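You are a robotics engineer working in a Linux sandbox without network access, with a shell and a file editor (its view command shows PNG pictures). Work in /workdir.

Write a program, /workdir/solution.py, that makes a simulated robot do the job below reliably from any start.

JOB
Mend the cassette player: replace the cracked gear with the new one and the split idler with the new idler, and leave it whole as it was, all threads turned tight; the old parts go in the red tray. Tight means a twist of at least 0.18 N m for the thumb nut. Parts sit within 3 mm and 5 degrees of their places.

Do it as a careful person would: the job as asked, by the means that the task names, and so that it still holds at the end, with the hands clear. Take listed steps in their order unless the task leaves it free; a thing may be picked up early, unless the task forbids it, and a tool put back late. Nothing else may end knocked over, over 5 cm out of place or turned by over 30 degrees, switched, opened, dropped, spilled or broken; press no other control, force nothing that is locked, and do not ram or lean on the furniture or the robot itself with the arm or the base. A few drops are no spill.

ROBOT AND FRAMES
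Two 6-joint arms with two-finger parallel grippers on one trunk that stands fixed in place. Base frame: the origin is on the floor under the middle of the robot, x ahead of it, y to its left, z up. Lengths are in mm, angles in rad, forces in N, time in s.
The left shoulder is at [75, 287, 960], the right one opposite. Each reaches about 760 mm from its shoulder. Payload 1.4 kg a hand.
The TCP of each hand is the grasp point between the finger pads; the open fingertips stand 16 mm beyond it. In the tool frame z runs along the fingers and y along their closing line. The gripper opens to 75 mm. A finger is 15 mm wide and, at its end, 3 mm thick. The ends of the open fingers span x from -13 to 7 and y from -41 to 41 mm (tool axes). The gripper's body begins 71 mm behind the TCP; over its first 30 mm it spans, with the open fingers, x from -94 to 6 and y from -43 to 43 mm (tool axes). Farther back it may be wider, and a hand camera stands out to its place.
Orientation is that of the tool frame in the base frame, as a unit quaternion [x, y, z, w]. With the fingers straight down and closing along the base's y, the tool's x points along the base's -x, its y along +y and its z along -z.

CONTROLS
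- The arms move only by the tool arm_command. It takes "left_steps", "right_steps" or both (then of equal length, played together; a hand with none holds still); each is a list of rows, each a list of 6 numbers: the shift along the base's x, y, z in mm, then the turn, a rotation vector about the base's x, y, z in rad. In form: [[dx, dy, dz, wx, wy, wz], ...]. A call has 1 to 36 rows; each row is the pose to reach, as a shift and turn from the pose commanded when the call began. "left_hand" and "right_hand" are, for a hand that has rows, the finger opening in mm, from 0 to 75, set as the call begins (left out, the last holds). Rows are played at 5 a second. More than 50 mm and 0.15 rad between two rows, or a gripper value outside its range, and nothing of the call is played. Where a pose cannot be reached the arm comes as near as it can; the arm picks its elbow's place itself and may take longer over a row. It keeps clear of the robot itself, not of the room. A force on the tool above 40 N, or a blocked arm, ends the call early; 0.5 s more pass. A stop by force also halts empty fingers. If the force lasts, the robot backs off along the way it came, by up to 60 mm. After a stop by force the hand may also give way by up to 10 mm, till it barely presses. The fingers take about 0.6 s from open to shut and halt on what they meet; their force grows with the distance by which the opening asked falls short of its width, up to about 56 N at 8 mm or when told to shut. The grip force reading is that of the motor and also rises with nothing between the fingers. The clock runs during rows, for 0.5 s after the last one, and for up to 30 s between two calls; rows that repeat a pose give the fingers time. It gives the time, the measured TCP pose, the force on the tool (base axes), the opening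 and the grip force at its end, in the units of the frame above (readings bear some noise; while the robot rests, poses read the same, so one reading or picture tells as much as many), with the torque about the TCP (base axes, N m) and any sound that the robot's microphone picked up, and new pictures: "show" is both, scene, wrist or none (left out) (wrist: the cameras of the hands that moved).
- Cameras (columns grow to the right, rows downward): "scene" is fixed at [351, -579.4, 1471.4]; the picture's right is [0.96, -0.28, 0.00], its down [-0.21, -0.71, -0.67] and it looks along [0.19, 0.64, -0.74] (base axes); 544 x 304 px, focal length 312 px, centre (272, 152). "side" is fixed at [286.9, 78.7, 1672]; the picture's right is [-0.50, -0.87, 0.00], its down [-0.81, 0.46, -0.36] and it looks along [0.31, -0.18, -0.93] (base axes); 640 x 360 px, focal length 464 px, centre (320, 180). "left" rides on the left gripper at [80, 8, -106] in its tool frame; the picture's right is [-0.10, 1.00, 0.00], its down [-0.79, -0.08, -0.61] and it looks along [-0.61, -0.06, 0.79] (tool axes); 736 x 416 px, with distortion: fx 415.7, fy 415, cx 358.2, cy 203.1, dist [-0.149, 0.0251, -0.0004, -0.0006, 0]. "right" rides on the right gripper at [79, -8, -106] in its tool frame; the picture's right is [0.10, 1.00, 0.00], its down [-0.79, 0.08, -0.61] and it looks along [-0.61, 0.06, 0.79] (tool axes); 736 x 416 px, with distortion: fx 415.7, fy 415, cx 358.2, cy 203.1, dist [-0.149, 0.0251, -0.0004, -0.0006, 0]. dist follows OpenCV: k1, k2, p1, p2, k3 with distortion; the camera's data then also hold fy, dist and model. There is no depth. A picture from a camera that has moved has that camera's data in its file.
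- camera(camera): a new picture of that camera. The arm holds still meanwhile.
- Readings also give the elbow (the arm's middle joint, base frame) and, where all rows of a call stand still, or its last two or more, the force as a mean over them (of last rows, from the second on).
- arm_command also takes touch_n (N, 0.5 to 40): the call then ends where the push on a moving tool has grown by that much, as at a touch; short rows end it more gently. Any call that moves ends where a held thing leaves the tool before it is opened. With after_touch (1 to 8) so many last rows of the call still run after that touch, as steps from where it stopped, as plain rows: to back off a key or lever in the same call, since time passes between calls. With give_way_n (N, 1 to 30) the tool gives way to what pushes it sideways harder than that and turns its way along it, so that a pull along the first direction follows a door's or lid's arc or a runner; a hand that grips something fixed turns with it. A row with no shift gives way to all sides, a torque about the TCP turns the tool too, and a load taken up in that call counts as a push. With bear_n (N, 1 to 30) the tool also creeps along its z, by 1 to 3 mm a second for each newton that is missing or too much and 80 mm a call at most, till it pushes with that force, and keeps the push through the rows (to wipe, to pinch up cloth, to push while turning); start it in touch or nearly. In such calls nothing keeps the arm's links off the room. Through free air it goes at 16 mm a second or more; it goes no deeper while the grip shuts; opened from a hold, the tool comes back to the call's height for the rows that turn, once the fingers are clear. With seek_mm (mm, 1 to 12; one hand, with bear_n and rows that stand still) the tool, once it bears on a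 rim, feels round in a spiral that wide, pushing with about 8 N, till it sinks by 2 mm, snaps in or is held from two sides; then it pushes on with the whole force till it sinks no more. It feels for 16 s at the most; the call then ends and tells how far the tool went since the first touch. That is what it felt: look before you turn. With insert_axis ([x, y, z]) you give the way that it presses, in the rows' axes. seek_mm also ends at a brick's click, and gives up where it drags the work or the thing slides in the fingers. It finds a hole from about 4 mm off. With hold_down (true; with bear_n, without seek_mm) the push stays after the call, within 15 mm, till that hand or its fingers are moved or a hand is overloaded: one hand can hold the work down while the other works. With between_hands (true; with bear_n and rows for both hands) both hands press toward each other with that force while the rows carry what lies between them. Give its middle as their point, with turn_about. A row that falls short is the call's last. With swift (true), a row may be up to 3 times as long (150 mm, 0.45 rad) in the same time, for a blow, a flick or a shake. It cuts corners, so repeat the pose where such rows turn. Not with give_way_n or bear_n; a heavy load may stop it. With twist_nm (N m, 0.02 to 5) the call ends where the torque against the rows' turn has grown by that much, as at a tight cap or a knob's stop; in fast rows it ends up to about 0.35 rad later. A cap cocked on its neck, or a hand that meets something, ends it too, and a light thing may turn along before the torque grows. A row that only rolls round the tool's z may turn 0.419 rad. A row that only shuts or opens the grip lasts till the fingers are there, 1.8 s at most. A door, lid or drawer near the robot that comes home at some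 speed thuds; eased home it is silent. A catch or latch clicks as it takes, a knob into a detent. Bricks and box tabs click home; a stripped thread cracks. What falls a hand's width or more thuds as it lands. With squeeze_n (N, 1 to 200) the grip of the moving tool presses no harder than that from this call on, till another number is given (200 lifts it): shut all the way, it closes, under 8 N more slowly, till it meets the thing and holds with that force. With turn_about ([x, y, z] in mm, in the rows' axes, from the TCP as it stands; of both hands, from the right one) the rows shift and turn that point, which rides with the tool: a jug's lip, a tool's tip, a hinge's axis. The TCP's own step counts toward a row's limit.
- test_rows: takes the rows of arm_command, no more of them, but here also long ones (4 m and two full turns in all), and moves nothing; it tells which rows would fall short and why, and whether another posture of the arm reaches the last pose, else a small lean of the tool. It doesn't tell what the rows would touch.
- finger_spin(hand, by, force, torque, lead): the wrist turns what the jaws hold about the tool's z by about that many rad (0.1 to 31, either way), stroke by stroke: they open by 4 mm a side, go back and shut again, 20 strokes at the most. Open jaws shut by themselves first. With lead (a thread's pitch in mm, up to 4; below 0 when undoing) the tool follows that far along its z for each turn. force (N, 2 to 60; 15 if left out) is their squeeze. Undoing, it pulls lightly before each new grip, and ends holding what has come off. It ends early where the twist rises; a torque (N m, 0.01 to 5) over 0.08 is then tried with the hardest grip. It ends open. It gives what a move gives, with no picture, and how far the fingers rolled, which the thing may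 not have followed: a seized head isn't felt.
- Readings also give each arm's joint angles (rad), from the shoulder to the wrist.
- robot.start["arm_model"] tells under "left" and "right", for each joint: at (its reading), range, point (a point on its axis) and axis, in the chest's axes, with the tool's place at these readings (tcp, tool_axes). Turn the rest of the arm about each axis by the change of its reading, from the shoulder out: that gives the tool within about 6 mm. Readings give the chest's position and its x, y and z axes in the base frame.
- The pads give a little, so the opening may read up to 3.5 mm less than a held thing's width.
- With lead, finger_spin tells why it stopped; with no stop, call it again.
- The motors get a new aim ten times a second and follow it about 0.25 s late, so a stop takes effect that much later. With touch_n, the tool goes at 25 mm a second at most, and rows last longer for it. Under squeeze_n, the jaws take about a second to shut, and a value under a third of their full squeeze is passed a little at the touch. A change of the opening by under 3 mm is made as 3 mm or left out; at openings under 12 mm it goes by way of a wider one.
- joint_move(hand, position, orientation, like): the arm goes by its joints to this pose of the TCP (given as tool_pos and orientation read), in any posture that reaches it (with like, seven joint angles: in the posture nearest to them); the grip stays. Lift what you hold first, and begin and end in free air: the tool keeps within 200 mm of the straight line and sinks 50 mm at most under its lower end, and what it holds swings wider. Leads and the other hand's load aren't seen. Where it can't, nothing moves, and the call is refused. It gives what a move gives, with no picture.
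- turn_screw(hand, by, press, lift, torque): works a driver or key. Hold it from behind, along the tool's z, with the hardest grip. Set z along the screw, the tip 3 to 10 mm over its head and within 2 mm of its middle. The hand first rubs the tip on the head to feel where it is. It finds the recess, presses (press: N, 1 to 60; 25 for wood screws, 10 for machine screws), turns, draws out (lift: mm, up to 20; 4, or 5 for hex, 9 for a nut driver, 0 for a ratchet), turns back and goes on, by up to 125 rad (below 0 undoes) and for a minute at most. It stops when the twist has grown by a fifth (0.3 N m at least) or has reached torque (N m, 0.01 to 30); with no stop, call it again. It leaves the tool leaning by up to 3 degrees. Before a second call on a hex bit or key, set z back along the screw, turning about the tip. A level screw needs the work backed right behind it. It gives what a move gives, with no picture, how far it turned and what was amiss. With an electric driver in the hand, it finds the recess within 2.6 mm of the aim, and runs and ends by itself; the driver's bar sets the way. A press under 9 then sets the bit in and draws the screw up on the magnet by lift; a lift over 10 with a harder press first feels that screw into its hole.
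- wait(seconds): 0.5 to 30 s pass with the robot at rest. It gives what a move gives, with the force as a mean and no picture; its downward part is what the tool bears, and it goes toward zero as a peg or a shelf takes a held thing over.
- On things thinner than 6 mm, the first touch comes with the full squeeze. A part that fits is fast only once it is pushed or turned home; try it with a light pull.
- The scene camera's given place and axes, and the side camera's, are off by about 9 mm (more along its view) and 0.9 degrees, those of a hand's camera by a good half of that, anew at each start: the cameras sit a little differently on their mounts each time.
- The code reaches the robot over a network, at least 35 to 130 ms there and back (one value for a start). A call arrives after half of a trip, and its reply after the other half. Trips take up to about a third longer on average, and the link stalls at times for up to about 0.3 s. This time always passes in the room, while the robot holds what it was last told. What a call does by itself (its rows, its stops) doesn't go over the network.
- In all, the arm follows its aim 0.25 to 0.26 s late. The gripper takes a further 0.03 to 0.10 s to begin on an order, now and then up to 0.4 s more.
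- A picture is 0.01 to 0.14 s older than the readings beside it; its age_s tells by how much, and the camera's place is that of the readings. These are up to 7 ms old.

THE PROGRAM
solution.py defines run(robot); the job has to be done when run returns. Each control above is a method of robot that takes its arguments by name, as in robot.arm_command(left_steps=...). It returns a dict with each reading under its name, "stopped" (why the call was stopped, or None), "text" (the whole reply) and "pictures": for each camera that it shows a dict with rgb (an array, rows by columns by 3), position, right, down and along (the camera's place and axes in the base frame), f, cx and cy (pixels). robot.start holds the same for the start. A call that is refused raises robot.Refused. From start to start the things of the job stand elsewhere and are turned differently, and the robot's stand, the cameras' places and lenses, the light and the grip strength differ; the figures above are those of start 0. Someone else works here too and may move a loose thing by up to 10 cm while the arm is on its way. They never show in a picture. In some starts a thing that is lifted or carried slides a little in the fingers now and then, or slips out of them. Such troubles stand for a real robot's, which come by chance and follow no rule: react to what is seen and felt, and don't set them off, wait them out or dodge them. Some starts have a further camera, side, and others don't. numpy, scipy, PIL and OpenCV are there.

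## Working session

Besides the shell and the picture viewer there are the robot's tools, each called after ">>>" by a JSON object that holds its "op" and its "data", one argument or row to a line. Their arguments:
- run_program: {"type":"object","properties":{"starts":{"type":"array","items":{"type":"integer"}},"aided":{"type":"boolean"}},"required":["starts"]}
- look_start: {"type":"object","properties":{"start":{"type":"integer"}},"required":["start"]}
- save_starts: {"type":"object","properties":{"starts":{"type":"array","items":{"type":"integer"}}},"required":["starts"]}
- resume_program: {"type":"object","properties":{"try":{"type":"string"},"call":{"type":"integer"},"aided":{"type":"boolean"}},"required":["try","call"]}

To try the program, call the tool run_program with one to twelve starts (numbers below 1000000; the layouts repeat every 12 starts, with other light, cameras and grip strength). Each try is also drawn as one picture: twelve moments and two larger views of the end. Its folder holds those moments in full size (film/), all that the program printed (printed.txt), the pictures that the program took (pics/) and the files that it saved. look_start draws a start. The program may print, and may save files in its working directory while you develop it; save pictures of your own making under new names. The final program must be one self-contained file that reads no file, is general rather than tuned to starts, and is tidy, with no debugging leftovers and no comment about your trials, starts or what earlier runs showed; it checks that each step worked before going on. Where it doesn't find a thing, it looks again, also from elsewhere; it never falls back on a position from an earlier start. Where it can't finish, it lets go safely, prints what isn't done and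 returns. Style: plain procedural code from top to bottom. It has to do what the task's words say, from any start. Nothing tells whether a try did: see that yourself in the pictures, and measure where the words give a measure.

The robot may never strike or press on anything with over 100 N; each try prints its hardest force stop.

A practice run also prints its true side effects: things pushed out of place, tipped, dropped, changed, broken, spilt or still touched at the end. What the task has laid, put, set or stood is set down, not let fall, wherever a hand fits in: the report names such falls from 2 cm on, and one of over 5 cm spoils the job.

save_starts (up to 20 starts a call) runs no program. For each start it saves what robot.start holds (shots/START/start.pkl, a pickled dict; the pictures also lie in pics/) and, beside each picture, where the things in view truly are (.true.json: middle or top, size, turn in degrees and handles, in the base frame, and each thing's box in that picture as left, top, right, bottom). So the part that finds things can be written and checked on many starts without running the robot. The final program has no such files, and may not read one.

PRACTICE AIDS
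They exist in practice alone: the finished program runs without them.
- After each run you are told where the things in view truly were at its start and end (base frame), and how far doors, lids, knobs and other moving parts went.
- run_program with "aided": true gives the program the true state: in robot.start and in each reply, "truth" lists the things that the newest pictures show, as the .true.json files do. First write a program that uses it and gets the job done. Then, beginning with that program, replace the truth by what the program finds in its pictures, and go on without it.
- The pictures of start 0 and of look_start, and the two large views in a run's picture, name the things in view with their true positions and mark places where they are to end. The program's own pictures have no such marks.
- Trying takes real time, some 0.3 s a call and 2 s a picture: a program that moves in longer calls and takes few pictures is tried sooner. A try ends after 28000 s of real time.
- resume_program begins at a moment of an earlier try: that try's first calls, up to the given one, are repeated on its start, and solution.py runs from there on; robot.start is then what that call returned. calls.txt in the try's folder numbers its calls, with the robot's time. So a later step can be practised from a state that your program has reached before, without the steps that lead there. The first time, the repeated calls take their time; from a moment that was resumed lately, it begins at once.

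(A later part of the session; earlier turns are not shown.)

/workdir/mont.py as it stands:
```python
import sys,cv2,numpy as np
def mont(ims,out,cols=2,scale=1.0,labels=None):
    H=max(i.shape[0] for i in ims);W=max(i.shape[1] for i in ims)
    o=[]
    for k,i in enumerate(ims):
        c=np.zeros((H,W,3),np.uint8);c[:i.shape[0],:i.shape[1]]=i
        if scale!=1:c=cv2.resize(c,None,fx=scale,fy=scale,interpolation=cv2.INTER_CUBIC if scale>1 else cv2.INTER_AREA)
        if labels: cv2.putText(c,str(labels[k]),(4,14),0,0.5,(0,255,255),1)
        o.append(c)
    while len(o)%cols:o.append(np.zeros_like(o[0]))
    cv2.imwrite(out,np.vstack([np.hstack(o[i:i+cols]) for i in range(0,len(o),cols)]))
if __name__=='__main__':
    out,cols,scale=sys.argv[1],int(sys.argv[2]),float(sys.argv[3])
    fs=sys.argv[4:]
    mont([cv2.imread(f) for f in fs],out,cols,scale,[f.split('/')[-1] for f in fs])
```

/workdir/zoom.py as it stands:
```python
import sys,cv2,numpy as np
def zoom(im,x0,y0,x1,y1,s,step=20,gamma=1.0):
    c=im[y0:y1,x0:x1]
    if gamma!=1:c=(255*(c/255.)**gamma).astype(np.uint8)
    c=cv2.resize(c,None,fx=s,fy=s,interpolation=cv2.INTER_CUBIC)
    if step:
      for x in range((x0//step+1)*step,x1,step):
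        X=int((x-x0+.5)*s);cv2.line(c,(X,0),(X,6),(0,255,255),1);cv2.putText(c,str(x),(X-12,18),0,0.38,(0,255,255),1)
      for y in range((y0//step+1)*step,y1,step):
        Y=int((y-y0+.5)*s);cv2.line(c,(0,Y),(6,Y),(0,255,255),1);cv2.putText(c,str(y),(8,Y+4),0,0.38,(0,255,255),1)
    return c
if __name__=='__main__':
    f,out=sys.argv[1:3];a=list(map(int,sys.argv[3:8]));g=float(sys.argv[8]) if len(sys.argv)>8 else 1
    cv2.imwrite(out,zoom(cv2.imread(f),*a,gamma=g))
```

>>> {"op": "run_program", "data": {
  "starts": [10],
  "aided": true
}}

```text
start 10: the program ran to its end; ended at 169 s after 97 calls; force stops 0; side effects: none; picture: runs/004_start10/film.png
truly, at the start (base frame, mm): cassette player middle [461.0, -96.0, 776.0], turned -94.0 degrees; gear middle [457.0, 150.0, 748.0], turned -88.0 degrees; idler middle [558.0, 154.0, 748.0], turned -137.0 degrees; reel wheel middle [468.0, -131.0, 782.0], turned -94.0 degrees; bridge bar middle [468.0, -131.0, 797.0], turned -94.0 degrees; thumb nut middle [472.0, -66.0, 808.0], turned -94.0 degrees; thumb nut middle [463.0, -196.0, 808.0], turned -94.0 degrees; cracked gear middle [447.0, -106.0, 777.0], turned -94.0 degrees; split idler middle [487.0, -153.0, 777.0], turned -94.0 degrees; deck scrap top [526.0, -333.0, 744.0], turned -93.0 degrees; blue tray middle [521.0, 173.0, 746.0], turned -88.0 degrees; red tray middle [526.0, -333.0, 752.0], turned -93.0 degrees
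truly, at the end (base frame, mm): cassette player middle [461.0, -96.0, 776.0], turned -94.0 degrees; gear middle [457.0, 150.0, 748.0], turned -88.0 degrees; idler middle [558.0, 154.0, 748.0], turned -137.0 degrees; reel wheel middle [467.0, -131.0, 782.0], turned -94.0 degrees; bridge bar middle [467.0, -131.0, 797.0], turned -94.0 degrees; thumb nut middle [472.0, -66.0, 808.0], turned -94.0 degrees; thumb nut middle [463.0, -196.0, 808.0], turned -94.0 degrees; cracked gear middle [447.0, -106.0, 777.0], turned -94.0 degrees; split idler middle [486.0, -153.0, 777.0], turned -94.0 degrees; deck scrap top [526.0, -333.0, 744.0], turned -93.0 degrees; red tray middle [526.0, -333.0, 752.0], turned -93.0 degrees; blue tray middle [521.0, 173.0, 746.0], turned -88.0 degrees; leaflet middle [889.0, -71.0, 873.0], turned -73.0 degrees; orange t-shirt middle [641.0, 433.0, 781.0], its own corners (two of the hem, then the upper outer ends) [[640.0, 422.0, 783.0], [648.0, 426.0, 745.0], [660.0, 493.0, 745.0], [698.0, 390.0, 745.0]], the middle of its top edge [702.0, 438.0, 746.0], 17% lying open
4.9, -152.6, 769.3]
right_orientation: [-0.144, 0.971, 0.026, 0.191]
right_contact_force: [4.3, 0.1, 0.2]
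right_ft_torque: [-0.05, 0.04, 0.01]
right_grip_width: 0.0
right_gripper_force: 44.4
right_joint angles: [0.291, 0.96, 0.0, 1.272, 0.522, 1.574, -0.003]
right_elbow: [285.9, -232.0, 1110.8]
right joints allow a turn about the tool's z of: [2.094, -2.094]
chest position: [-0.2, -0.0, 960.1]
chest axes: [[1.0, 0.0, 0.0], [0.0, 1.0, 0.0], [0.0, 0.0, 1.0]] [{'name': 'cassette player', 'centre': [461.0, -96.0, 776.0], 'size': [250.0, 158.0, 72.0], 'yaw': -94.0, 'tilt': 0, 'foot_top_z': [740.0, 811.0]}]
right_tool_pos: [544.2, -152.2, 771.1]
right_orientation: [-0.144, 0.969, 0.028, 0.198]
right_contact_force: [3.6, 0.9, -0.6]
right_ft_torque: [0.01, 0.07, 0.04]
right_grip_width: 0.0
right_gripper_force: 43.9
right_joint angles: [0.298, 0.904, 0.0, 1.375, 0.461, 1.576, 0.002]
right_elbow: [276.9, -233.0, 1123.1]
right joints allow a turn about the tool's z of: [2.094, -2.094]
chest position: [-0.2, -0.0, 960.1]
chest axes: [[1.0, 0.0, 0.0], [0.0, 1.0, 0.0], [0.0, 0.0, 1.0]] [{'name': 'cassette player', 'centre': [461.0, -96.0, 776.0], 'size': [250.0, 158.0, 72.0], 'yaw': -94.0, 'tilt': 0, 'foot_top_z': [740.0, 811.0]}]
right_tool_pos: [541.4, -151.5, 775.7]
right_orientation: [-0.141, 0.965, 0.027, 0.221]
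right_contact_force: [6.2, 0.3, -1.7]
right_ft_torque: [0.01, 0.04, 0.01]
right_grip_width: 0.0
right_gripper_force: 43.3
right_joint angles: [0.304, 0.852, 0.0, 1.466, 0.374, 1.588, 0.01]
right_elbow: [269.0, -233.8, 1133.8]
right joints allow a turn about the tool's z of: [2.094, -2.094]
chest position: [-0.2, -0.0, 960.1]
chest axes: [[1.0, 0.0, 0.0], [0.0, 1.0, 0.0], [0.0, 0.0, 1.0]] [{'name': 'cassette player', 'centre': [461.0, -96.0, 776.0], 'size': [250.0, 158.0, 72.0], 'yaw': -94.0, 'tilt': 0, 'foot_top_z': [740.0, 811.0]}]
right_tool_pos: [537.4, -151.1, 781.0]
right_orientation: [-0.138, 0.96, 0.025, 0.243]
right_contact_force: [7.5, -0.4, -1.7]
right_ft_torque: [-0.01, 0.03, 0.05]
right_grip_width: 0.0
right_gripper_force: 43.7
right_joint angles: [0.311, 0.799, 0.0, 1.557, 0.293, 1.602, 0.017]
right_elbow: [258.9, -236.0, 1144.2]
right joints allow a turn about the tool's z of: [2.094, -2.094]
chest position: [-0.1, -0.0, 960.1]
chest axes: [[1.0, 0.0, -0.0001], [0.0, 1.0, 0.0], [0.0001, 0.0, 1.0]] [{'name': 'cassette player', 'centre': [461.0, -96.0, 776.0], 'size': [250.0, 158.0, 72.0], 'yaw': -94.0, 'tilt': 0, 'foot_top_z': [740.0, 811.0]}]
```

```bash
cd /workdir; sed -n 40,92p runs/004_start10/printed.txt | cut -c1-120
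```

```text
38 right cmd [ 464.6 -163.7  852.5] err [-0.5  0.8 -1.5] [-0.37  0.37 -0.21] F [2.0, 1.5, 0.4] None 94.8
39 right cmd [448.3 -75.5 886.6] err [-0.4  0.5  1.3] [ 0.3  -0.07 -0.52] F [-1.3, -0.5, -0.1] None 97.7
40 right cmd [ 458.  -125.4  876.9] err [ 0.1  1.4 -2.5] [-0.63  0.   -0.2 ] F [-6.1, -3.6, -2.5] None 99.1
41 right cmd [ 467.4 -173.9  857.9] err [-0.3  0.8 -2.4] [-0.41  0.53  0.08] F [2.9, 0.6, -0.2] None 102.1
42 right cmd [ 470. -120.  860.] err [1.3 0.  1.5] [ 0.36 -0.06 -0.05] F [-5.0, -1.7, -1.1] None 103.5
43 right cmd [ 455. -120.  860.] err [-0.1 -0.4 -2.1] [-0.02  0.92 -0.05] F [3.1, 1.0, 0.1] None 104.7
44 right cmd [ 440. -120.  860.] err [ 0.4  0.2 -2. ] [-0.01  0.81  0.06] F [3.7, 1.9, 0.5] None 105.8
45 right cmd [ 455. -120.  860.] err [0.1 3.6 3.5] [ 0.54 -0.5  -0.05] F [-3.1, -1.2, 0.4] None 107.0
46 right cmd [ 455. -105.  860.] err [1.8 0.4 3.5] [ 0.47 -0.04 -0.05] F [-2.8, -1.4, -0.8] None 108.1
47 right cmd [ 455. -120.  860.] err [-1.8  2.4 -2.2] [-0.15  1.02 -0.05] F [3.0, 1.9, -0.1] None 109.3
48 right cmd [ 455. -135.  860.] err [-1.   0.9 -1.1] [-0.01  0.81 -0.17] F [2.1, 2.1, 0.2] None 110.5
49 right cmd [ 455. -120.  860.] err [2.5 0.  4.2] [ 0.39 -0.29 -0.05] F [-3.2, -0.8, -0.4] None 111.6
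50 right cmd [ 455. -120.  875.] err [ 1.8 -0.7  1.6] [ 0.34  0.05 -0.05] F [-2.5, -1.7, -0.5] None 112.8
51 right cmd [ 455. -120.  860.] err [-1.5 -1.6  0.9] [ 0.03  0.58 -0.05] F [1.4, 0.1, -0.6] None 114.0
52 right cmd [ 455. -120.  845.] err [0.3 1.  5.1] [ 0.36 -0.06 -0.05] F [-0.9, -2.1, 0.0] None 115.1
53 right cmd [ 455. -120.  860.] err [0.4 0.7 1.5] [ 0.21  0.15 -0.05] F [-1.3, -0.9, -0.9] None 116.3
54 right cmd [ 455. -120.  860.] err [-0.6  0.2 -0.8] [-0.48  0.57 -0.12] F [2.0, 0.2, -0.6] None 117.5
55 right cmd [ 455. -120.  860.] err [1.5 0.7 4.2] [ 0.41 -0.4   0.06] F [-3.9, -2.2, -0.2] None 118.6
56 right cmd [ 455. -120.  860.] err [0.1 0.8 2. ] [ 0.22 -0.36  0.1 ] F [-4.1, -1.3, 0.0] None 119.8
57 right cmd [ 455. -120.  860.] err [-1.4 -0.2 -3.4] [-0.69  0.71  0.06] F [3.7, 2.0, -0.1] None 121.0
58 right cmd [ 455. -120.  860.] err [0.5 0.8 3.5] [-0.22 -0.43  0.09] F [-4.5, -0.6, -0.2] None 122.1
59 right cmd [ 455. -120.  860.] err [ 0.1 -0.9 -3.3] [-0.23  0.78 -0.28] F [3.8, 1.0, 0.3] None 123.3
60 right cmd [ 455. -120.  860.] err [-0.4 -0.9 -1.7] [ 0.01  0.4  -0.26] F [11.1, 5.3, -0.3] None 124.5
61 right cmd [ 455. -120.  860.] err [0.8 1.2 3.2] [-0.12 -0.71 -0.17] F [-2.1, -1.2, 0.1] None 125.6
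62 right cmd [ 455. -120.  860.] err [ 1.1 -0.8  2.8] [-0.13 -0.49 -0.32] F [-1.7, 0.1, -0.9] None 126.8
63 right cmd [ 455. -120.  860.] err [0.3 0.8 1.5] [-0.08 -0.24 -0.05] F [-1.3, -0.5, -1.2] None 128.0
64 right cmd [ 455. -120.  860.] err [1.  1.1 1.9] [-0.22 -0.14  0.25] F [1.8, 0.4, 0.1] None 129.1
65 right cmd [ 455. -120.  860.] err [ 1.5 -0.7  2.3] [-0.24  0.08 -0.39] F [-2.3, -1.0, -0.7] None 130.3
66 right cmd [ 455.5 -120.   860. ] err [ 1.  -0.7  2.3] [-0.24  0.08 -0.39] F [-2.6, -1.9, 1.1] None 131.4
67 right cmd [ 456. -120.  860.] err [ 0.5 -0.7  2.3] [-0.24  0.08 -0.39] F [-2.9, -1.9, 0.5] None 132.6
68 right cmd [ 456.5 -120.   860. ] err [ 1.2 -0.3  3. ] [-0.21 -0.15 -0.39] F [-3.5, -1.3, -0.2] None 133.8
69 right cmd [ 457. -120.  860.] err [ 1.1 -0.4  2.6] [-0.21 -0.15 -0.39] F [-2.5, -1.4, -1.2] None 134.9
70 right cmd [ 457.5 -120.   860. ] err [ 0.6 -0.4  2.6] [-0.21 -0.15 -0.39] F [-4.0, -0.5, -0.8] None 136.1
71 right cmd [ 458. -120.  860.] err [1.8 0.3 3.2] [-0.21 -0.15 -0.39] F [-3.7, -1.3, -0.9] None 137.2
72 right cmd [ 458.5 -120.   860. ] err [2.2 0.6 2.7] [-0.21 -0.15 -0.39] F [-1.9, -0.9, -0.7] None 138.4
73 right cmd [ 459. -120.  860.] err [1.8 0.2 2.7] [-0.08 -0.24 -0.39] F [-1.2, -0.6, 0.2] None 139.6
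74 right cmd [ 459.5 -120.   860. ] err [ 1.8 -0.1  2.9] [-0.08 -0.24 -0.28] F [0.0, 0.2, -0.1] None 140.7
75 right cmd [ 460. -120.  860.] err [ 1.2 -0.2  2.8] [-0.21 -0.15 -0.28] F [-0.8, -0.3, 0.3] None 141.9
76 right cmd [ 460.5 -120.   860. ] err [1.2 0.  2.5] [-0.21 -0.15 -0.28] F [-4.2, -1.7, -0.7] None 143.0
77 right cmd [ 461. -120.  860.] err [1.7 0.1 2.3] [-0.21 -0.15 -0.28] F [-3.5, -0.4, -0.5] None 144.2
78 right cmd [ 460.5 -120.   860. ] err [2.1 0.  2.1] [-0.21 -0.15 -0.28] F [0.3, 0.0, 1.3] None 145.4
79 right cmd [ 460. -120.  860.] err [ 0.1 -0.7 -0.9] [-0.3   0.42 -0.28] F [1.5, 0.2, -0.5] None 146.5
80 right cmd [ 459.5 -120.   860. ] err [ 0.4 -0.3 -0.9] [-0.3   0.42 -0.17] F [1.0, 0.8, 0.0] None 147.7
81 right cmd [ 459. -120.  860.] err [-0.5 -0.5 -1.7] [-0.28  0.31 -0.17] F [14.3, 6.4, 0.1] None 148.8
82 right cmd [ 458.5 -120.   860. ] err [-1.  -1.1 -1.4] [-0.43  0.52 -0.17] F [2.2, 0.6, -1.9] None 150.0
83 right cmd [ 458. -120.  860.] err [-0.4 -1.1 -1.4] [-0.43  0.52 -0.17] F [2.0, 1.1, -0.7] None 151.2
84 right cmd [ 457.5 -120.   860. ] err [ 0.1 -1.1 -1.3] [-0.43  0.52 -0.17] F [3.0, 0.4, 0.3] None 152.3
85 right cmd [ 457. -120.  860.] err [ 0.3 -0.5 -1.5] [-0.43  0.52 -0.17] F [4.1, 1.3, 0.2] None 153.5
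86 right cmd [ 456.5 -120.   860. ] err [-0.1 -0.9 -2.6] [-0.43  0.52 -0.17] F [3.6, 1.3, 0.8] None 154.6
87 right cmd [ 456. -120.  860.] err [-0.2 -1.2 -2.3] [-0.43  0.52 -0.17] F [2.4, 1.1, 0.2] None 155.8
88 right cmd [ 455.5 -120.   860. ] err [ 0.3 -1.2 -2.3] [-0.43  0.52 -0.17] F [3.1, 1.0, -0.4] None 156.9
89 right cmd [ 455. -120.  860.] err [ 0.2 -1.6 -2.2] [-0.43  0.52 -0.17] F [4.3, 1.0, 0.5] None 158.1
90 right cmd [ 570 -150  860] err [ 0.6 -0.4  1.8] [-0.35  0.25 -0.59] F [-8.1, -2.0, -1.9] None 159.9
```

```bash
cd /workdir; cat > tmp4.py <<'E'
import pickle,cv2,numpy as np
from mont import mont
st,log=pickle.load(open('runs/004_start10/log.pkl','rb'))
ims=[];lab=[]
for i in (1,2,3,4,6,7,8,9):
    h='left' if i<5 else 'right'
    im=log[i]['pictures'][h]['rgb'][:,:,::-1]
    ims.append((255*(im/255.)**0.6).astype(np.uint8));lab.append(f"{i} {h} {log[i][h+'_grip_width']}")
    cv2.imwrite(f'v/f{i}.png',im)
mont(ims,'v/a.png',2,1.0,lab)
from zoom import zoom
cv2.imwrite('v/b.png',np.vstack([zoom(log[i]['pictures']['right']['rgb'][:,:,::-1],200,120,560,260,4,gamma=0.5) for i in (6,8)]))
E
python3 tmp4.py
```

```text
(no output)
```

View /workdir/v/a.png

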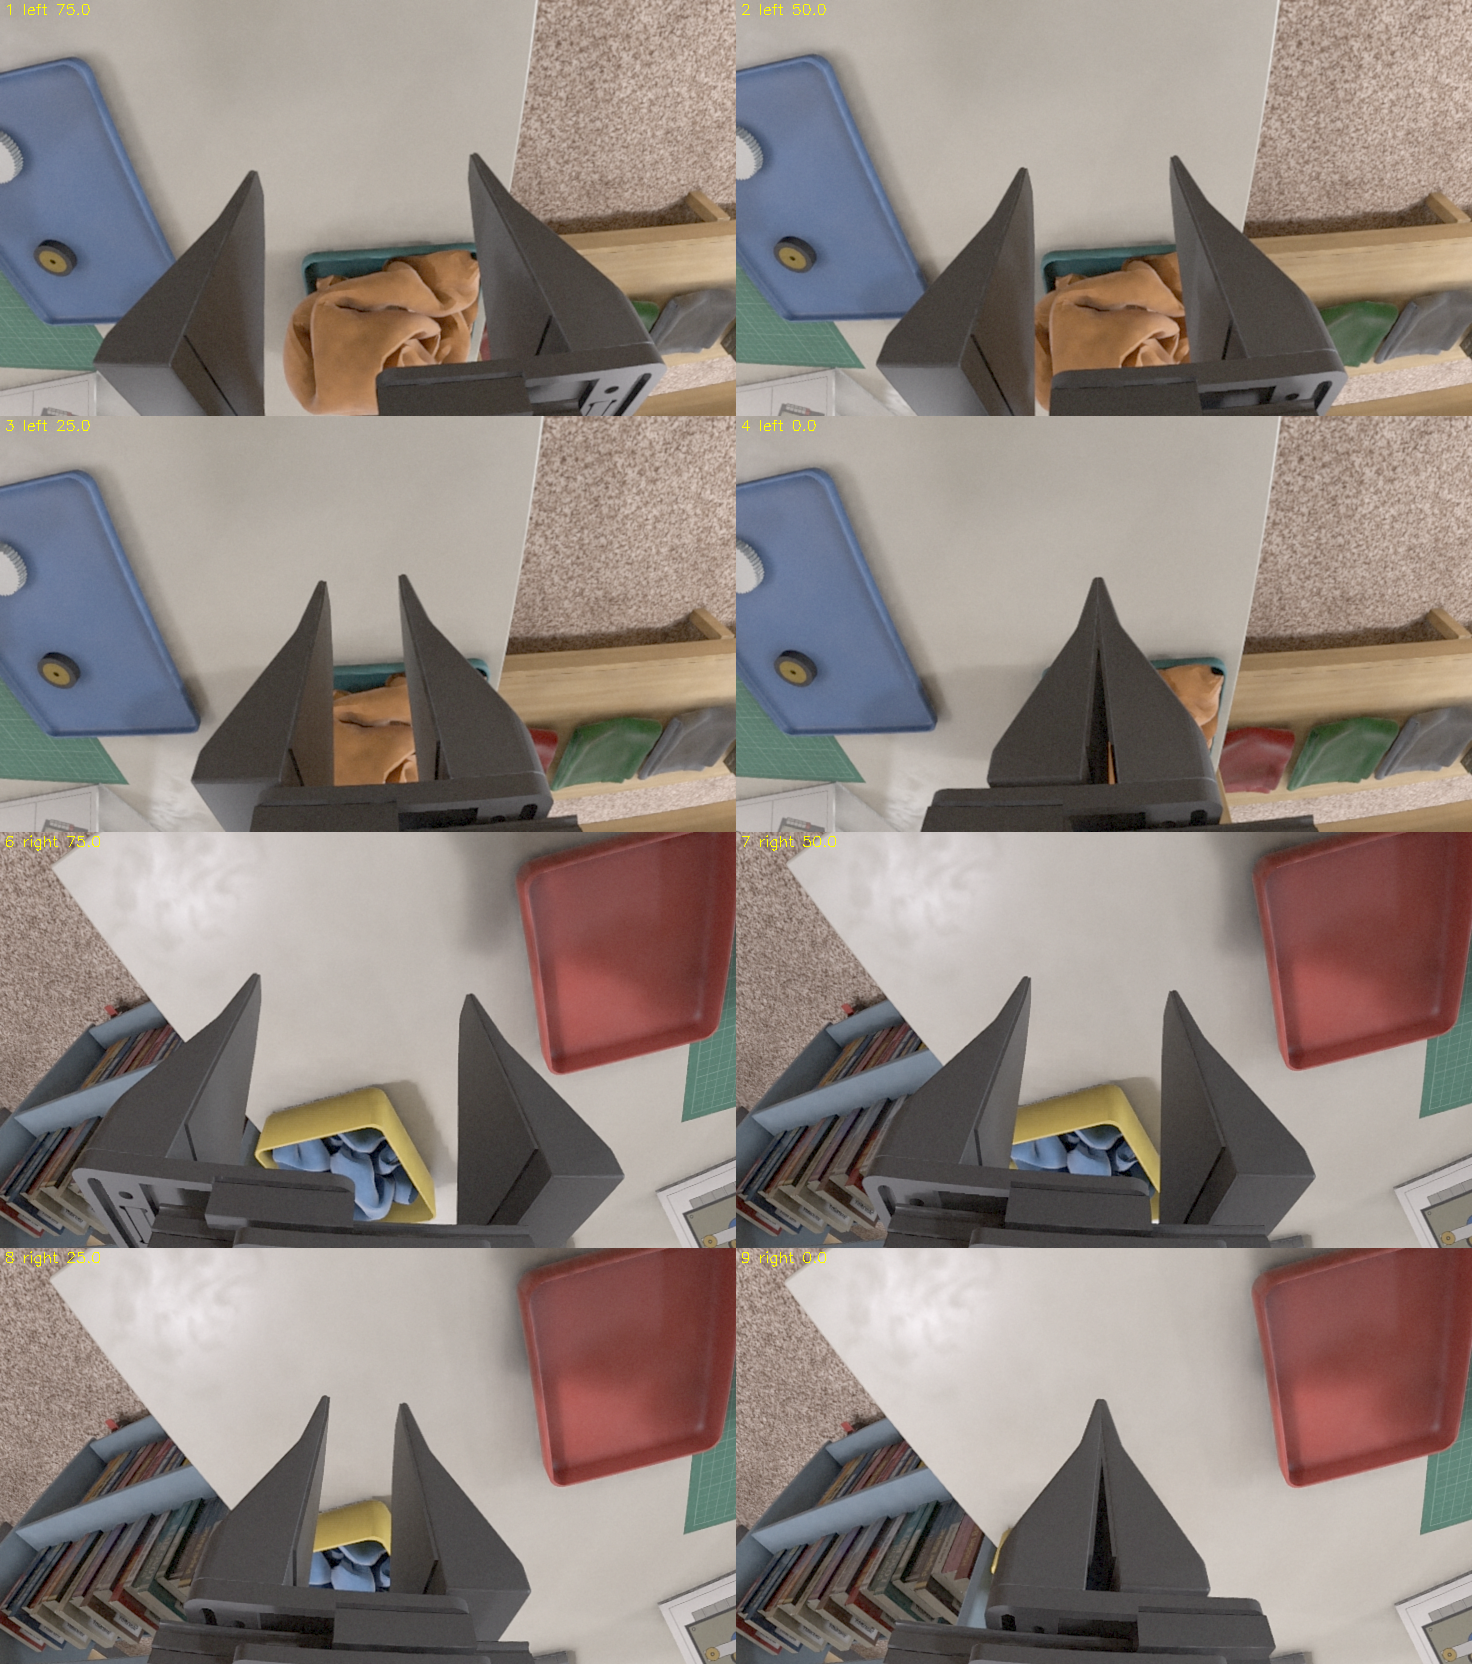

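View /workdir/v/b.png

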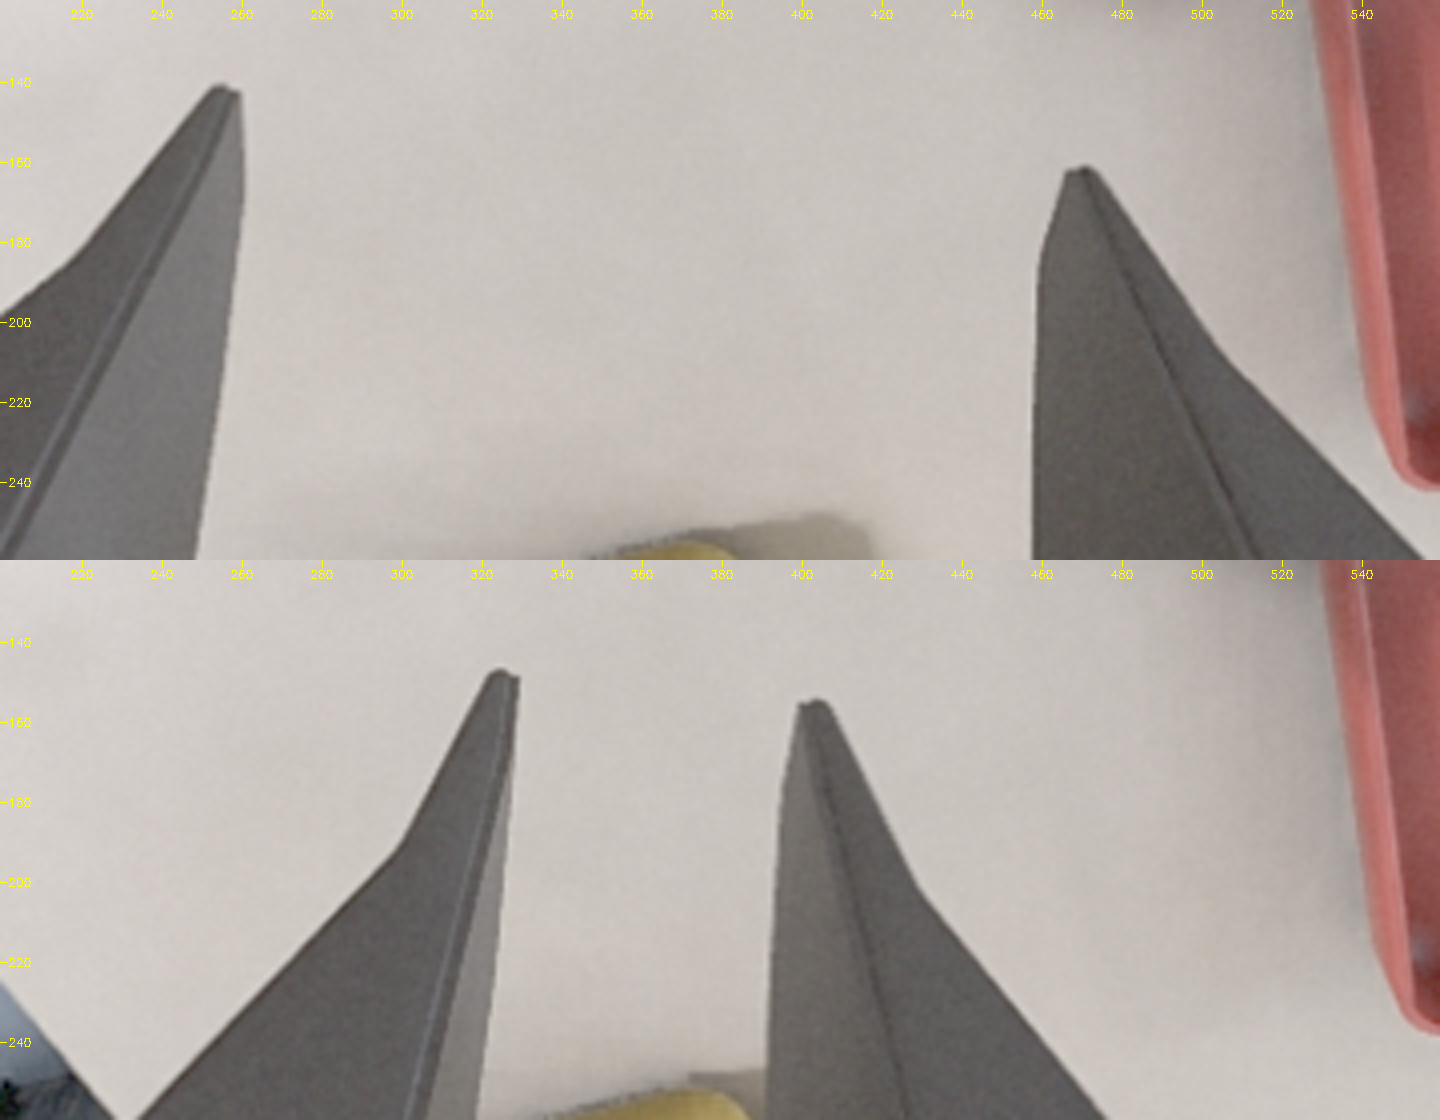

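```bash
cd /workdir; cat > vis.py <<'E'
import cv2
import numpy as np
from scipy.ndimage import gaussian_filter1d
from scipy.spatial.transform import Rotation as Rot

def frame(p=(0, 0, 0), turn=(0, 0, 0)):
    T = np.eye(4)
    T[:3, :3] = Rot.from_rotvec(turn).as_matrix()
    T[:3, 3] = p
    return T
def twist(T):
    return np.r_[T[:3, 3], Rot.from_matrix(T[:3, :3]).as_rotvec()]
inv = np.linalg.inv
def put(T, P):
    return np.asarray(P, float) @ T[:3, :3].T + T[:3, 3]
def read_tool(r, h):
    return frame(r[h + '_tool_pos'], Rot.from_quat(r[h + '_orientation']).as_rotvec())
def read_cam(p):
    return frame(p['position'], Rot.from_matrix(np.array([p['right'], p['down'], p['along']]).T).as_rotvec())
def project(pic, P):
    z = np.maximum(P[..., 2], 1.0)
    x, y = P[..., 0] / z, P[..., 1] / z
    k1, k2, p1, p2, k3 = pic.get('dist', np.zeros(5))
    r2 = x * x + y * y
    g = 1 + r2 * (k1 + r2 * (k2 + r2 * k3))
    u = x * g + 2 * p1 * x * y + p2 * (r2 + 2 * x * x)
    v = y * g + 2 * p2 * x * y + p1 * (r2 + 2 * y * y)
    return np.stack([pic['f'] * u + pic['cx'], pic.get('fy', pic['f']) * v + pic['cy']], -1)
def profiles(img, uv, nrm, reach, span=1.5):
    t = np.arange(-reach, reach + .01, .5)
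    tan = nrm[:, ::-1] * [1, -1]
    acc = 0
    ss = np.linspace(-span, span, 5)
    for s in ss:
        m = (uv + s * tan)[:, None] + t[None, :, None] * nrm[:, None]
        acc = acc + cv2.remap(img, m.astype(np.float32), None, cv2.INTER_LINEAR, borderMode=cv2.BORDER_REPLICATE)
    return t, acc / len(ss)
E
cat > fing.py <<'E'
import pickle,cv2,numpy as np
from vis import *
from scipy.optimize import least_squares
st,log=pickle.load(open('runs/004_start10/log.pkl','rb'))
np.set_printoptions(precision=3,suppress=True,linewidth=150)
M={}
for i in (1,6,20):
    h='left' if i<5 else 'right'
    M[h]=inv(read_tool(log[i],h))@read_cam(log[i]['pictures'][h]);print(h,twist(M[h]))
obs={6:{-1:dict(A=(259.5,142.3),C=(253,141),D=(218,184.5),B=(260.3,166)),1:dict(A=(466,162),C=(472.5,161.5),D=(506,210),B=(459.5,186),E=(623,343),F=(553,343))},
     8:{-1:dict(A=(329.3,148.7),C=(323,147),D=(299,192.5)),1:dict(A=(399.3,155.3),C=(406,154.7),D=(429,201.5),B=(394.7,179),E=(530,338))},
     7:{1:dict(E=(1314-736,1175-832),F=(1241-736,1175-832))}}
names='ABCDEF'
def res(x):
    T=M['right']@frame(x[18:21],x[21:24]);r=list(x[18:21]/30)+list(x[21:24]/.03)+[(x[2]-16)*3]
    for i,o in obs.items():
        for s,d in o.items():
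            for n,uv in d.items():
                p=x[3*names.index(n):][:3]+[0,log[i]['right_grip_width']/2,0];p=p*[1,s,1]
                r+=list(project(log[i]['pictures']['right'],put(inv(T),p))-uv)
    return r
s=least_squares(res,np.r_[[4,0,16,-4,0,16,4,2,16,5,8,0,10,20,-50,10,5,-50],np.zeros(6)])
print(s.x[:18].reshape(-1,3),s.x[18:],np.sqrt(np.mean(s.fun**2)), (M['right']@frame(s.x[18:21],s.x[21:24]))[:3,3])
E
python3 fing.py
```

```text
left [  80.238    8.688 -106.009   -0.496   -0.548    1.603]
right [  79.265   -8.066 -106.475   -0.531   -0.485    1.414]
right [  79.047   -8.026 -106.601   -0.532   -0.483    1.416]
[[  3.085   0.182  16.001]
 [ -6.891   0.09   15.267]
 [  3.646   2.479  15.805]
 [  3.765   7.394 -12.142]
 [  2.871  25.75  -60.044]
 [ -0.879   8.948 -58.184]] [-0.479  4.091 -5.38   0.001 -0.006 -0.011] 0.5870934613970692 [  79.05    -8.504 -113.36 ]
```

>>> {"op": "save_starts", "data": {
  "starts": [12,13,14,15,16,17,18,19,20,21,22,23,24,25,26,27,28,29,30,31]
}}

```text
shots/12: start.pkl, pics/000_scene.true.json, pics/000_right.true.json, pics/000_left.true.json, pics/000_side.true.json
shots/13: start.pkl, pics/000_scene.true.json, pics/000_right.true.json, pics/000_left.true.json, pics/000_side.true.json
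shots/14: start.pkl, pics/000_scene.true.json, pics/000_right.true.json, pics/000_left.true.json, pics/000_side.true.json
shots/15: start.pkl, pics/000_scene.true.json, pics/000_right.true.json, pics/000_left.true.json, pics/000_side.true.json
shots/16: start.pkl, pics/000_scene.true.json, pics/000_right.true.json, pics/000_left.true.json, pics/000_side.true.json
shots/17: start.pkl, pics/000_scene.true.json, pics/000_right.true.json, pics/000_left.true.json, pics/000_side.true.json
shots/18: start.pkl, pics/000_scene.true.json, pics/000_right.true.json, pics/000_left.true.json, pics/000_side.true.json
shots/19: start.pkl, pics/000_scene.true.json, pics/000_right.true.json, pics/000_left.true.json, pics/000_side.true.json
shots/20: start.pkl, pics/000_scene.true.json, pics/000_right.true.json, pics/000_left.true.json, pics/000_side.true.json
shots/21: start.pkl, pics/000_scene.true.json, pics/000_right.true.json, pics/000_left.true.json, pics/000_side.true.json
shots/22: start.pkl, pics/000_scene.true.json, pics/000_right.true.json, pics/000_left.true.json, pics/000_side.true.json
shots/23: start.pkl, pics/000_scene.true.json, pics/000_right.true.json, pics/000_left.true.json, pics/000_side.true.json
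shots/24: start.pkl, pics/000_scene.true.json, pics/000_right.true.json, pics/000_left.true.json, pics/000_side.true.json
shots/25: start.pkl, pics/000_scene.true.json, pics/000_right.true.json, pics/000_left.true.json, pics/000_side.true.json
shots/26: start.pkl, pics/000_scene.true.json, pics/000_right.true.json, pics/000_left.true.json, pics/000_side.true.json
shots/27: start.pkl, pics/000_scene.true.json, pics/000_right.true.json, pics/000_left.true.json, pics/000_side.true.json
shots/28: start.pkl, pics/000_scene.true.json, pics/000_right.true.json, pics/000_left.true.json, pics/000_side.true.json
shots/29: start.pkl, pics/000_scene.true.json, pics/000_right.true.json, pics/000_left.true.json, pics/000_side.true.json
shots/30: start.pkl, pics/000_scene.true.json, pics/000_right.true.json, pics/000_left.true.json, pics/000_side.true.json
shots/31: start.pkl, pics/000_scene.true.json, pics/000_right.true.json, pics/000_left.true.json, pics/000_side.true.json
```

```bash
cd /workdir; cat >> vis.py <<'E'

LIGHT, DARK = (.58, .58, .58), (-.58, -.58, -.58)
BRASS, BLUE, GREEN = (.9, .3, -1.2), (-1., -.2, 1.2), (-1., 1.2, -.6)

def drum(x, y, r, z0, z1, tint=None, rim=None, n=None):
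    a = np.linspace(0, 2 * np.pi, n or int(10 + 2.5 * r), endpoint=False)
    out = np.c_[np.cos(a), np.sin(a)]
    return dict(xy=[x, y] + r * out, out=out, z0=z0, z1=z1, tint=tint, rim=rim)

def slab(x0, x1, y0, y1, z0, z1, tint=None, rim=None, n=None):
    c = np.array([[x0, y0], [x1, y0], [x1, y1], [x0, y1], [x0, y0]], float)
    xy, out = [], []
    for k, (a, b) in enumerate(zip(c, c[1:])):
        L = np.linalg.norm(b - a)
        m = n[k % 2] if n else int(2 + L / 3)
        xy.append(np.linspace(a + (b - a) / L, b - (b - a) / L, m))
        out.append(np.tile((b - a)[::-1] * [1, -1] / L, (m, 1)))
    return dict(xy=np.vstack(xy), out=np.vstack(out), z0=z0, z1=z1, tint=tint, rim=rim)

def at_height(xy, z):
    return np.c_[xy, np.broadcast_to(z, len(xy))]

def paint(img, uv, value, margin=7):
    hull = cv2.convexHull(np.clip(uv, -3000, 3000).astype(np.int32))
    cv2.fillConvexPoly(img, hull, value)
    cv2.polylines(img, [hull], True, value, margin)

def outline(pic, T, s):
    return project(pic, put(T, np.vstack([at_height(s['xy'], s['z0']), at_height(s['xy'], s['z1'])])))

def edges(pic, T, solids, hidden, keep=None):
    eye = inv(T)[:3, 3]
    top = np.where(hidden, 1e4, -1e4).astype(np.float32)
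    layer = np.full(hidden.shape, -1e4, np.float32)
    for s in sorted(solids, key=lambda s: s['z1']):
        paint(layer, outline(pic, T, s), float(s['z1']))
    top = np.maximum(top, layer)
    rows = []
    for k, s in enumerate(solids):
        near = ((eye[:2] - s['xy']) * s['out']).sum(1) > 0
        n = len(near)
        for tint, z, use, low in ((s['tint'], np.where(near, s['z0'], s['z1']), np.ones(n, bool), near), (s['rim'], s['z1'], near, np.zeros(n, bool))):
            if tint is not None:
                rows.append(np.c_[at_height(s['xy'], z), -s['out'][:, 1], s['out'][:, 0], np.zeros(n), np.tile(tint, (n, 1)), np.full(n, s['z1']), np.full(n, k), np.arange(n), low][use])
    E = np.vstack(rows)
    uv = project(pic, put(T, E[:, :3]))
    h, w = top.shape
    E, uv = (a[(uv > 4).all(1) & (uv < [w - 5, h - 5]).all(1)] for a in (E, uv))
    return E[top[uv[:, 1].astype(int), uv[:, 0].astype(int)] <= E[:, 9] + .01]

def fit(pic, T0, make_edges, spread, reach=20, span=1.5):
    img = pic['rgb'].astype(np.float32)
    x = np.zeros(6)
    prior = np.diag(1 / np.square(spread))
    while True:
        T = T0 @ frame(x[:3], x[3:])
        E = make_edges(T)
        if len(E) < 8:
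            return T, 0.0, prior, None
        uv = project(pic, put(T, E[:, :3]))
        tan = project(pic, put(T, E[:, :3] + .1 * E[:, 3:6])) - uv
        nrm = tan[:, ::-1] * [-1, 1] / np.linalg.norm(tan, axis=1, keepdims=True)
        J = np.stack([((project(pic, put(T0 @ frame((x + d)[:3], (x + d)[3:]), E[:, :3])) - uv) * nrm).sum(1) / 1e-4 for d in np.eye(6) * 1e-4], 1)
        t, prof = profiles(img, uv, nrm, reach + 3, span)
        slope = gaussian_filter1d(prof, 2.0, axis=1, order=1) * 2
        level = gaussian_filter1d(prof.mean(2), 4.0, axis=1) + 25
        step = -(slope * E[:, None, 6:9]).sum(2) / level
        peak = (step[:, 1:-1] > step[:, :-2]) & (step[:, 1:-1] >= step[:, 2:]) & (step[:, 1:-1] > .012)
        sub = (step[:, :-2] - step[:, 2:]) / np.minimum(2 * (step[:, :-2] - 2 * step[:, 1:-1] + step[:, 2:]), -1e-9)
        where = t[1:-1] + .5 * np.clip(sub, -1, 1)
        mass = peak * np.minimum(step[:, 1:-1] / .06, 1) ** 2
        d = np.zeros(6)
        for sigma in np.geomspace(reach / 2, max(reach / 6, .6), 8):
            like = mass * np.exp(-.5 * ((where - (J @ d)[:, None]) / sigma) ** 2)
            total = like.sum(1)
            aim = (like * where).sum(1) / (total + 1e-9)
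            w = total / (total + .15)
            H = J.T @ (J * w[:, None]) / sigma ** 2 / 4
            d = np.linalg.solve(H + prior, J.T @ (w * aim) / sigma ** 2 / 4 - prior @ x)
        x = x + d
        if reach <= 3:
            return T0 @ frame(x[:3], x[3:]), float(np.mean(w)), H, (E, uv + nrm * aim[:, None], nrm, w)
        reach = max(3, reach / 2)

def show(pic, dbg, scale=2, gamma=.7):
    im = (255 * (pic['rgb'][:, :, ::-1] / 255.) ** gamma).astype(np.uint8)
    im = cv2.resize(im, None, fx=scale, fy=scale, interpolation=cv2.INTER_CUBIC)
    for d in dbg:
        if d is None: continue
        for uv, w in zip(d[1], d[3]):
            cv2.circle(im, tuple(((uv + .5) * scale).astype(int)), 1, (0, 255, 0) if w > .4 else (0, 0, 255), -1)
    return im
E
cat > fing2.py <<'E'
import pickle,cv2,numpy as np
from vis import *
from mont import mont
from scipy.optimize import least_squares
np.set_printoptions(precision=2,suppress=True,linewidth=150)
st,log=pickle.load(open('runs/004_start10/log.pkl','rb'))
# far edge top, far corner, tip inner, tip outer, knee, base
V=np.array([[-28,0,-20],[-6.9,0,15.3],[3.1,0,16],[3.6,2.5,16],[3.8,7.4,-12],[3.3,16.5,-36.]])
N=[14,5,3,12,10]
def fe(V,o):
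    rows=[]
    for s in(1,-1):
        W=(V+[0,o/2,0])*[1,s,1]
        for k,(a,b) in enumerate(zip(W,W[1:])):
            u=np.linspace(.12,.88,N[k])[:,None]
            rows.append(np.c_[a+u*(b-a),np.tile((b-a)/np.linalg.norm(b-a)*s*SG,(N[k],1)),np.tile(DARK,(N[k],1))])
    return np.vstack(rows)
SG=-1
data=[]
for i in (1,2,3,6,7,8):
    h='left' if i<5 else 'right';data.append((f'10{h}',log[i],h))
for s in list(range(10))+list(range(11,32)):
    r=pickle.load(open(f'shots/{s}/start.pkl','rb'))
    for h in('left','right'):data.append((f'{s}{h}',r,h))
NOM={'left':frame([80.2,8.3,-106.3],[-.496,-.548,1.603]),'right':frame([79.2,-8.05,-106.5],[-.531,-.484,1.415])}
for h in NOM:
    tw=np.mean([twist(inv(read_tool(r,hh))@read_cam(r['pictures'][hh])) for k,r,hh in data if hh==h],0);print(h,np.round(tw,4).tolist());NOM[h]=frame(tw[:3],tw[3:])
for it in range(3):
    out=[]
    for k,r,h in data:
        pic=r['pictures'][h];E=fe(V,r[h+'_grip_width'])
        T,q,H,dbg=fit(pic,inv(NOM[h]),lambda T:E,[5,5,5,.01,.01,.01],reach=40)
        out.append((k,r,h,T,q,dbg))
    print(np.array([o[4] for o in out]))
    good=[o for o in out if o[4]>.55]
    keys=sorted({o[0] for o in good})
    def res(x):
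        W=V+x[:18].reshape(6,3);r=list((x[:18]/5))+[(W[2,2]-16)*30,W[2,1]*3]
        for j,k in enumerate(keys):r+=list(x[18+6*j:][:6]/[3,3,3,.006,.006,.006])
        r=[np.array(r)]
        for k,rr,h,T,q,(E,uv,nrm,w) in good:
            y=x[18+6*keys.index(k):][:6];T=inv(NOM[h]@frame(y[:3],y[3:]))
            r.append(((project(rr['pictures'][h],put(T,fe(W,rr[h+'_grip_width'])[:,:3]))-uv)*nrm).sum(1)*w*(1 if k.startswith('10') else .5))
        return np.concatenate(r)
    x0=np.r_[np.zeros(18),np.ravel([twist(inv(NOM[[o for o in good if o[0]==k][0][2]])@inv([o for o in good if o[0]==k][0][3])) for k in keys])]
    sol=least_squares(res,x0,loss='soft_l1',max_nfev=4,x_scale='jac')
    V=V+sol.x[:18].reshape(6,3);print(V,np.sqrt(np.mean(sol.fun**2)));Y=sol.x[18:].reshape(-1,6);print('mount sd',Y.std(0)*[1,1,1,57,57,57],'mean',Y.mean(0))
print([(k,np.round(y*[1,1,1,57,57,57],1)) for k,y in zip(keys,Y) if k.startswith('10')])
out.sort(key=lambda o:o[4])
mont([show(o[1]['pictures'][o[2]],[o[5]],1)[100:330,130:600] for o in out[:9]+out[-3:]],'v/a.png',3,1.2)
E
time python3 fing2.py
```

```text
left [79.6313, 7.8896, -105.9687, -0.4967, -0.5474, 1.6013]
right [79.3625, -7.8586, -106.4395, -0.5334, -0.4835, 1.4152]
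[0.59 0.67 0.71 0.59 0.71 0.79 0.63 0.62 0.62 0.58 0.61 0.63 0.6  0.58 0.62 0.59 0.58 0.62 0.61 0.68 0.58 0.59 0.67 0.58 0.59 0.54 0.58 0.55 0.65
 0.56 0.59 0.58 0.6  0.64 0.56 0.61 0.58 0.59 0.55 0.53 0.56 0.6  0.57 0.66 0.61 0.62 0.57 0.6  0.6  0.59 0.57 0.6  0.62 0.6  0.58 0.61 0.61 0.6
 0.58 0.57 0.58 0.54 0.5  0.58 0.62 0.61 0.6  0.56]
[[-27.72   0.03 -19.73]
 [ -5.46   0.03  16.09]
 [  5.14   0.05  16.  ]
 [  5.59   2.57  16.3 ]
 [  5.59   7.55 -11.74]
 [  5.31  16.47 -32.65]] 0.2904608082101202
mount sd [2.94 2.43 5.45 0.17 0.07 0.22] mean [ 0.07  0.9  -0.7  -0.    0.    0.  ]
[0.68 0.79 0.78 0.7  0.79 0.83 0.67 0.63 0.71 0.69 0.71 0.69 0.68 0.7  0.72 0.7  0.65 0.65 0.64 0.67 0.69 0.67 0.73 0.64 0.64 0.67 0.68 0.72 0.64
 0.66 0.67 0.67 0.62 0.73 0.66 0.7  0.68 0.68 0.63 0.61 0.68 0.71 0.68 0.72 0.66 0.71 0.7  0.63 0.66 0.7  0.7  0.72 0.69 0.66 0.68 0.69 0.64 0.7
 0.63 0.7  0.65 0.61 0.69 0.64 0.63 0.66 0.69 0.69]
[[-29.94   0.32 -19.19]
 [ -4.9   -0.01  15.07]
 [  5.72   0.33  16.  ]
 [  6.74   2.58  15.44]
 [  6.72   7.43 -11.9 ]
 [  6.78  14.05 -27.89]] 0.29511713994482364
mount sd [3.09 2.46 6.17 0.09 0.14 0.28] mean [-0.04 -0.08 -0.52  0.    0.    0.  ]
[0.81 0.84 0.77 0.84 0.86 0.84 0.79 0.78 0.78 0.79 0.79 0.8  0.81 0.79 0.74 0.8  0.76 0.82 0.77 0.8  0.8  0.78 0.79 0.78 0.77 0.74 0.79 0.79 0.8
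 0.77 0.78 0.8  0.8  0.82 0.81 0.79 0.72 0.79 0.73 0.71 0.8  0.8  0.8  0.8  0.8  0.79 0.78 0.78 0.74 0.77 0.74 0.8  0.78 0.82 0.78 0.81 0.78 0.8
 0.72 0.8  0.74 0.71 0.79 0.76 0.78 0.81 0.81 0.77]
[[-33.1    0.89 -17.69]
 [ -5.24  -0.09  14.45]
 [  5.61   0.38  16.  ]
 [  6.76   2.59  15.19]
 [  6.83   7.36 -11.99]
 [  6.94  12.64 -24.91]] 0.28744245257632745
mount sd [3.02 2.47 6.33 0.09 0.09 0.24] mean [-0.05 -0.18 -0.33  0.    0.    0.  ]
[('10left', array([-2. , -1.3, -3.9,  0.1,  0.1, -0.3])), ('10right', array([-0.9,  1.7, -7.8, -0.2, -0.2, -0.5]))]
real	1m25.265s
user	1m27.603s
sys	0m0.600s
```

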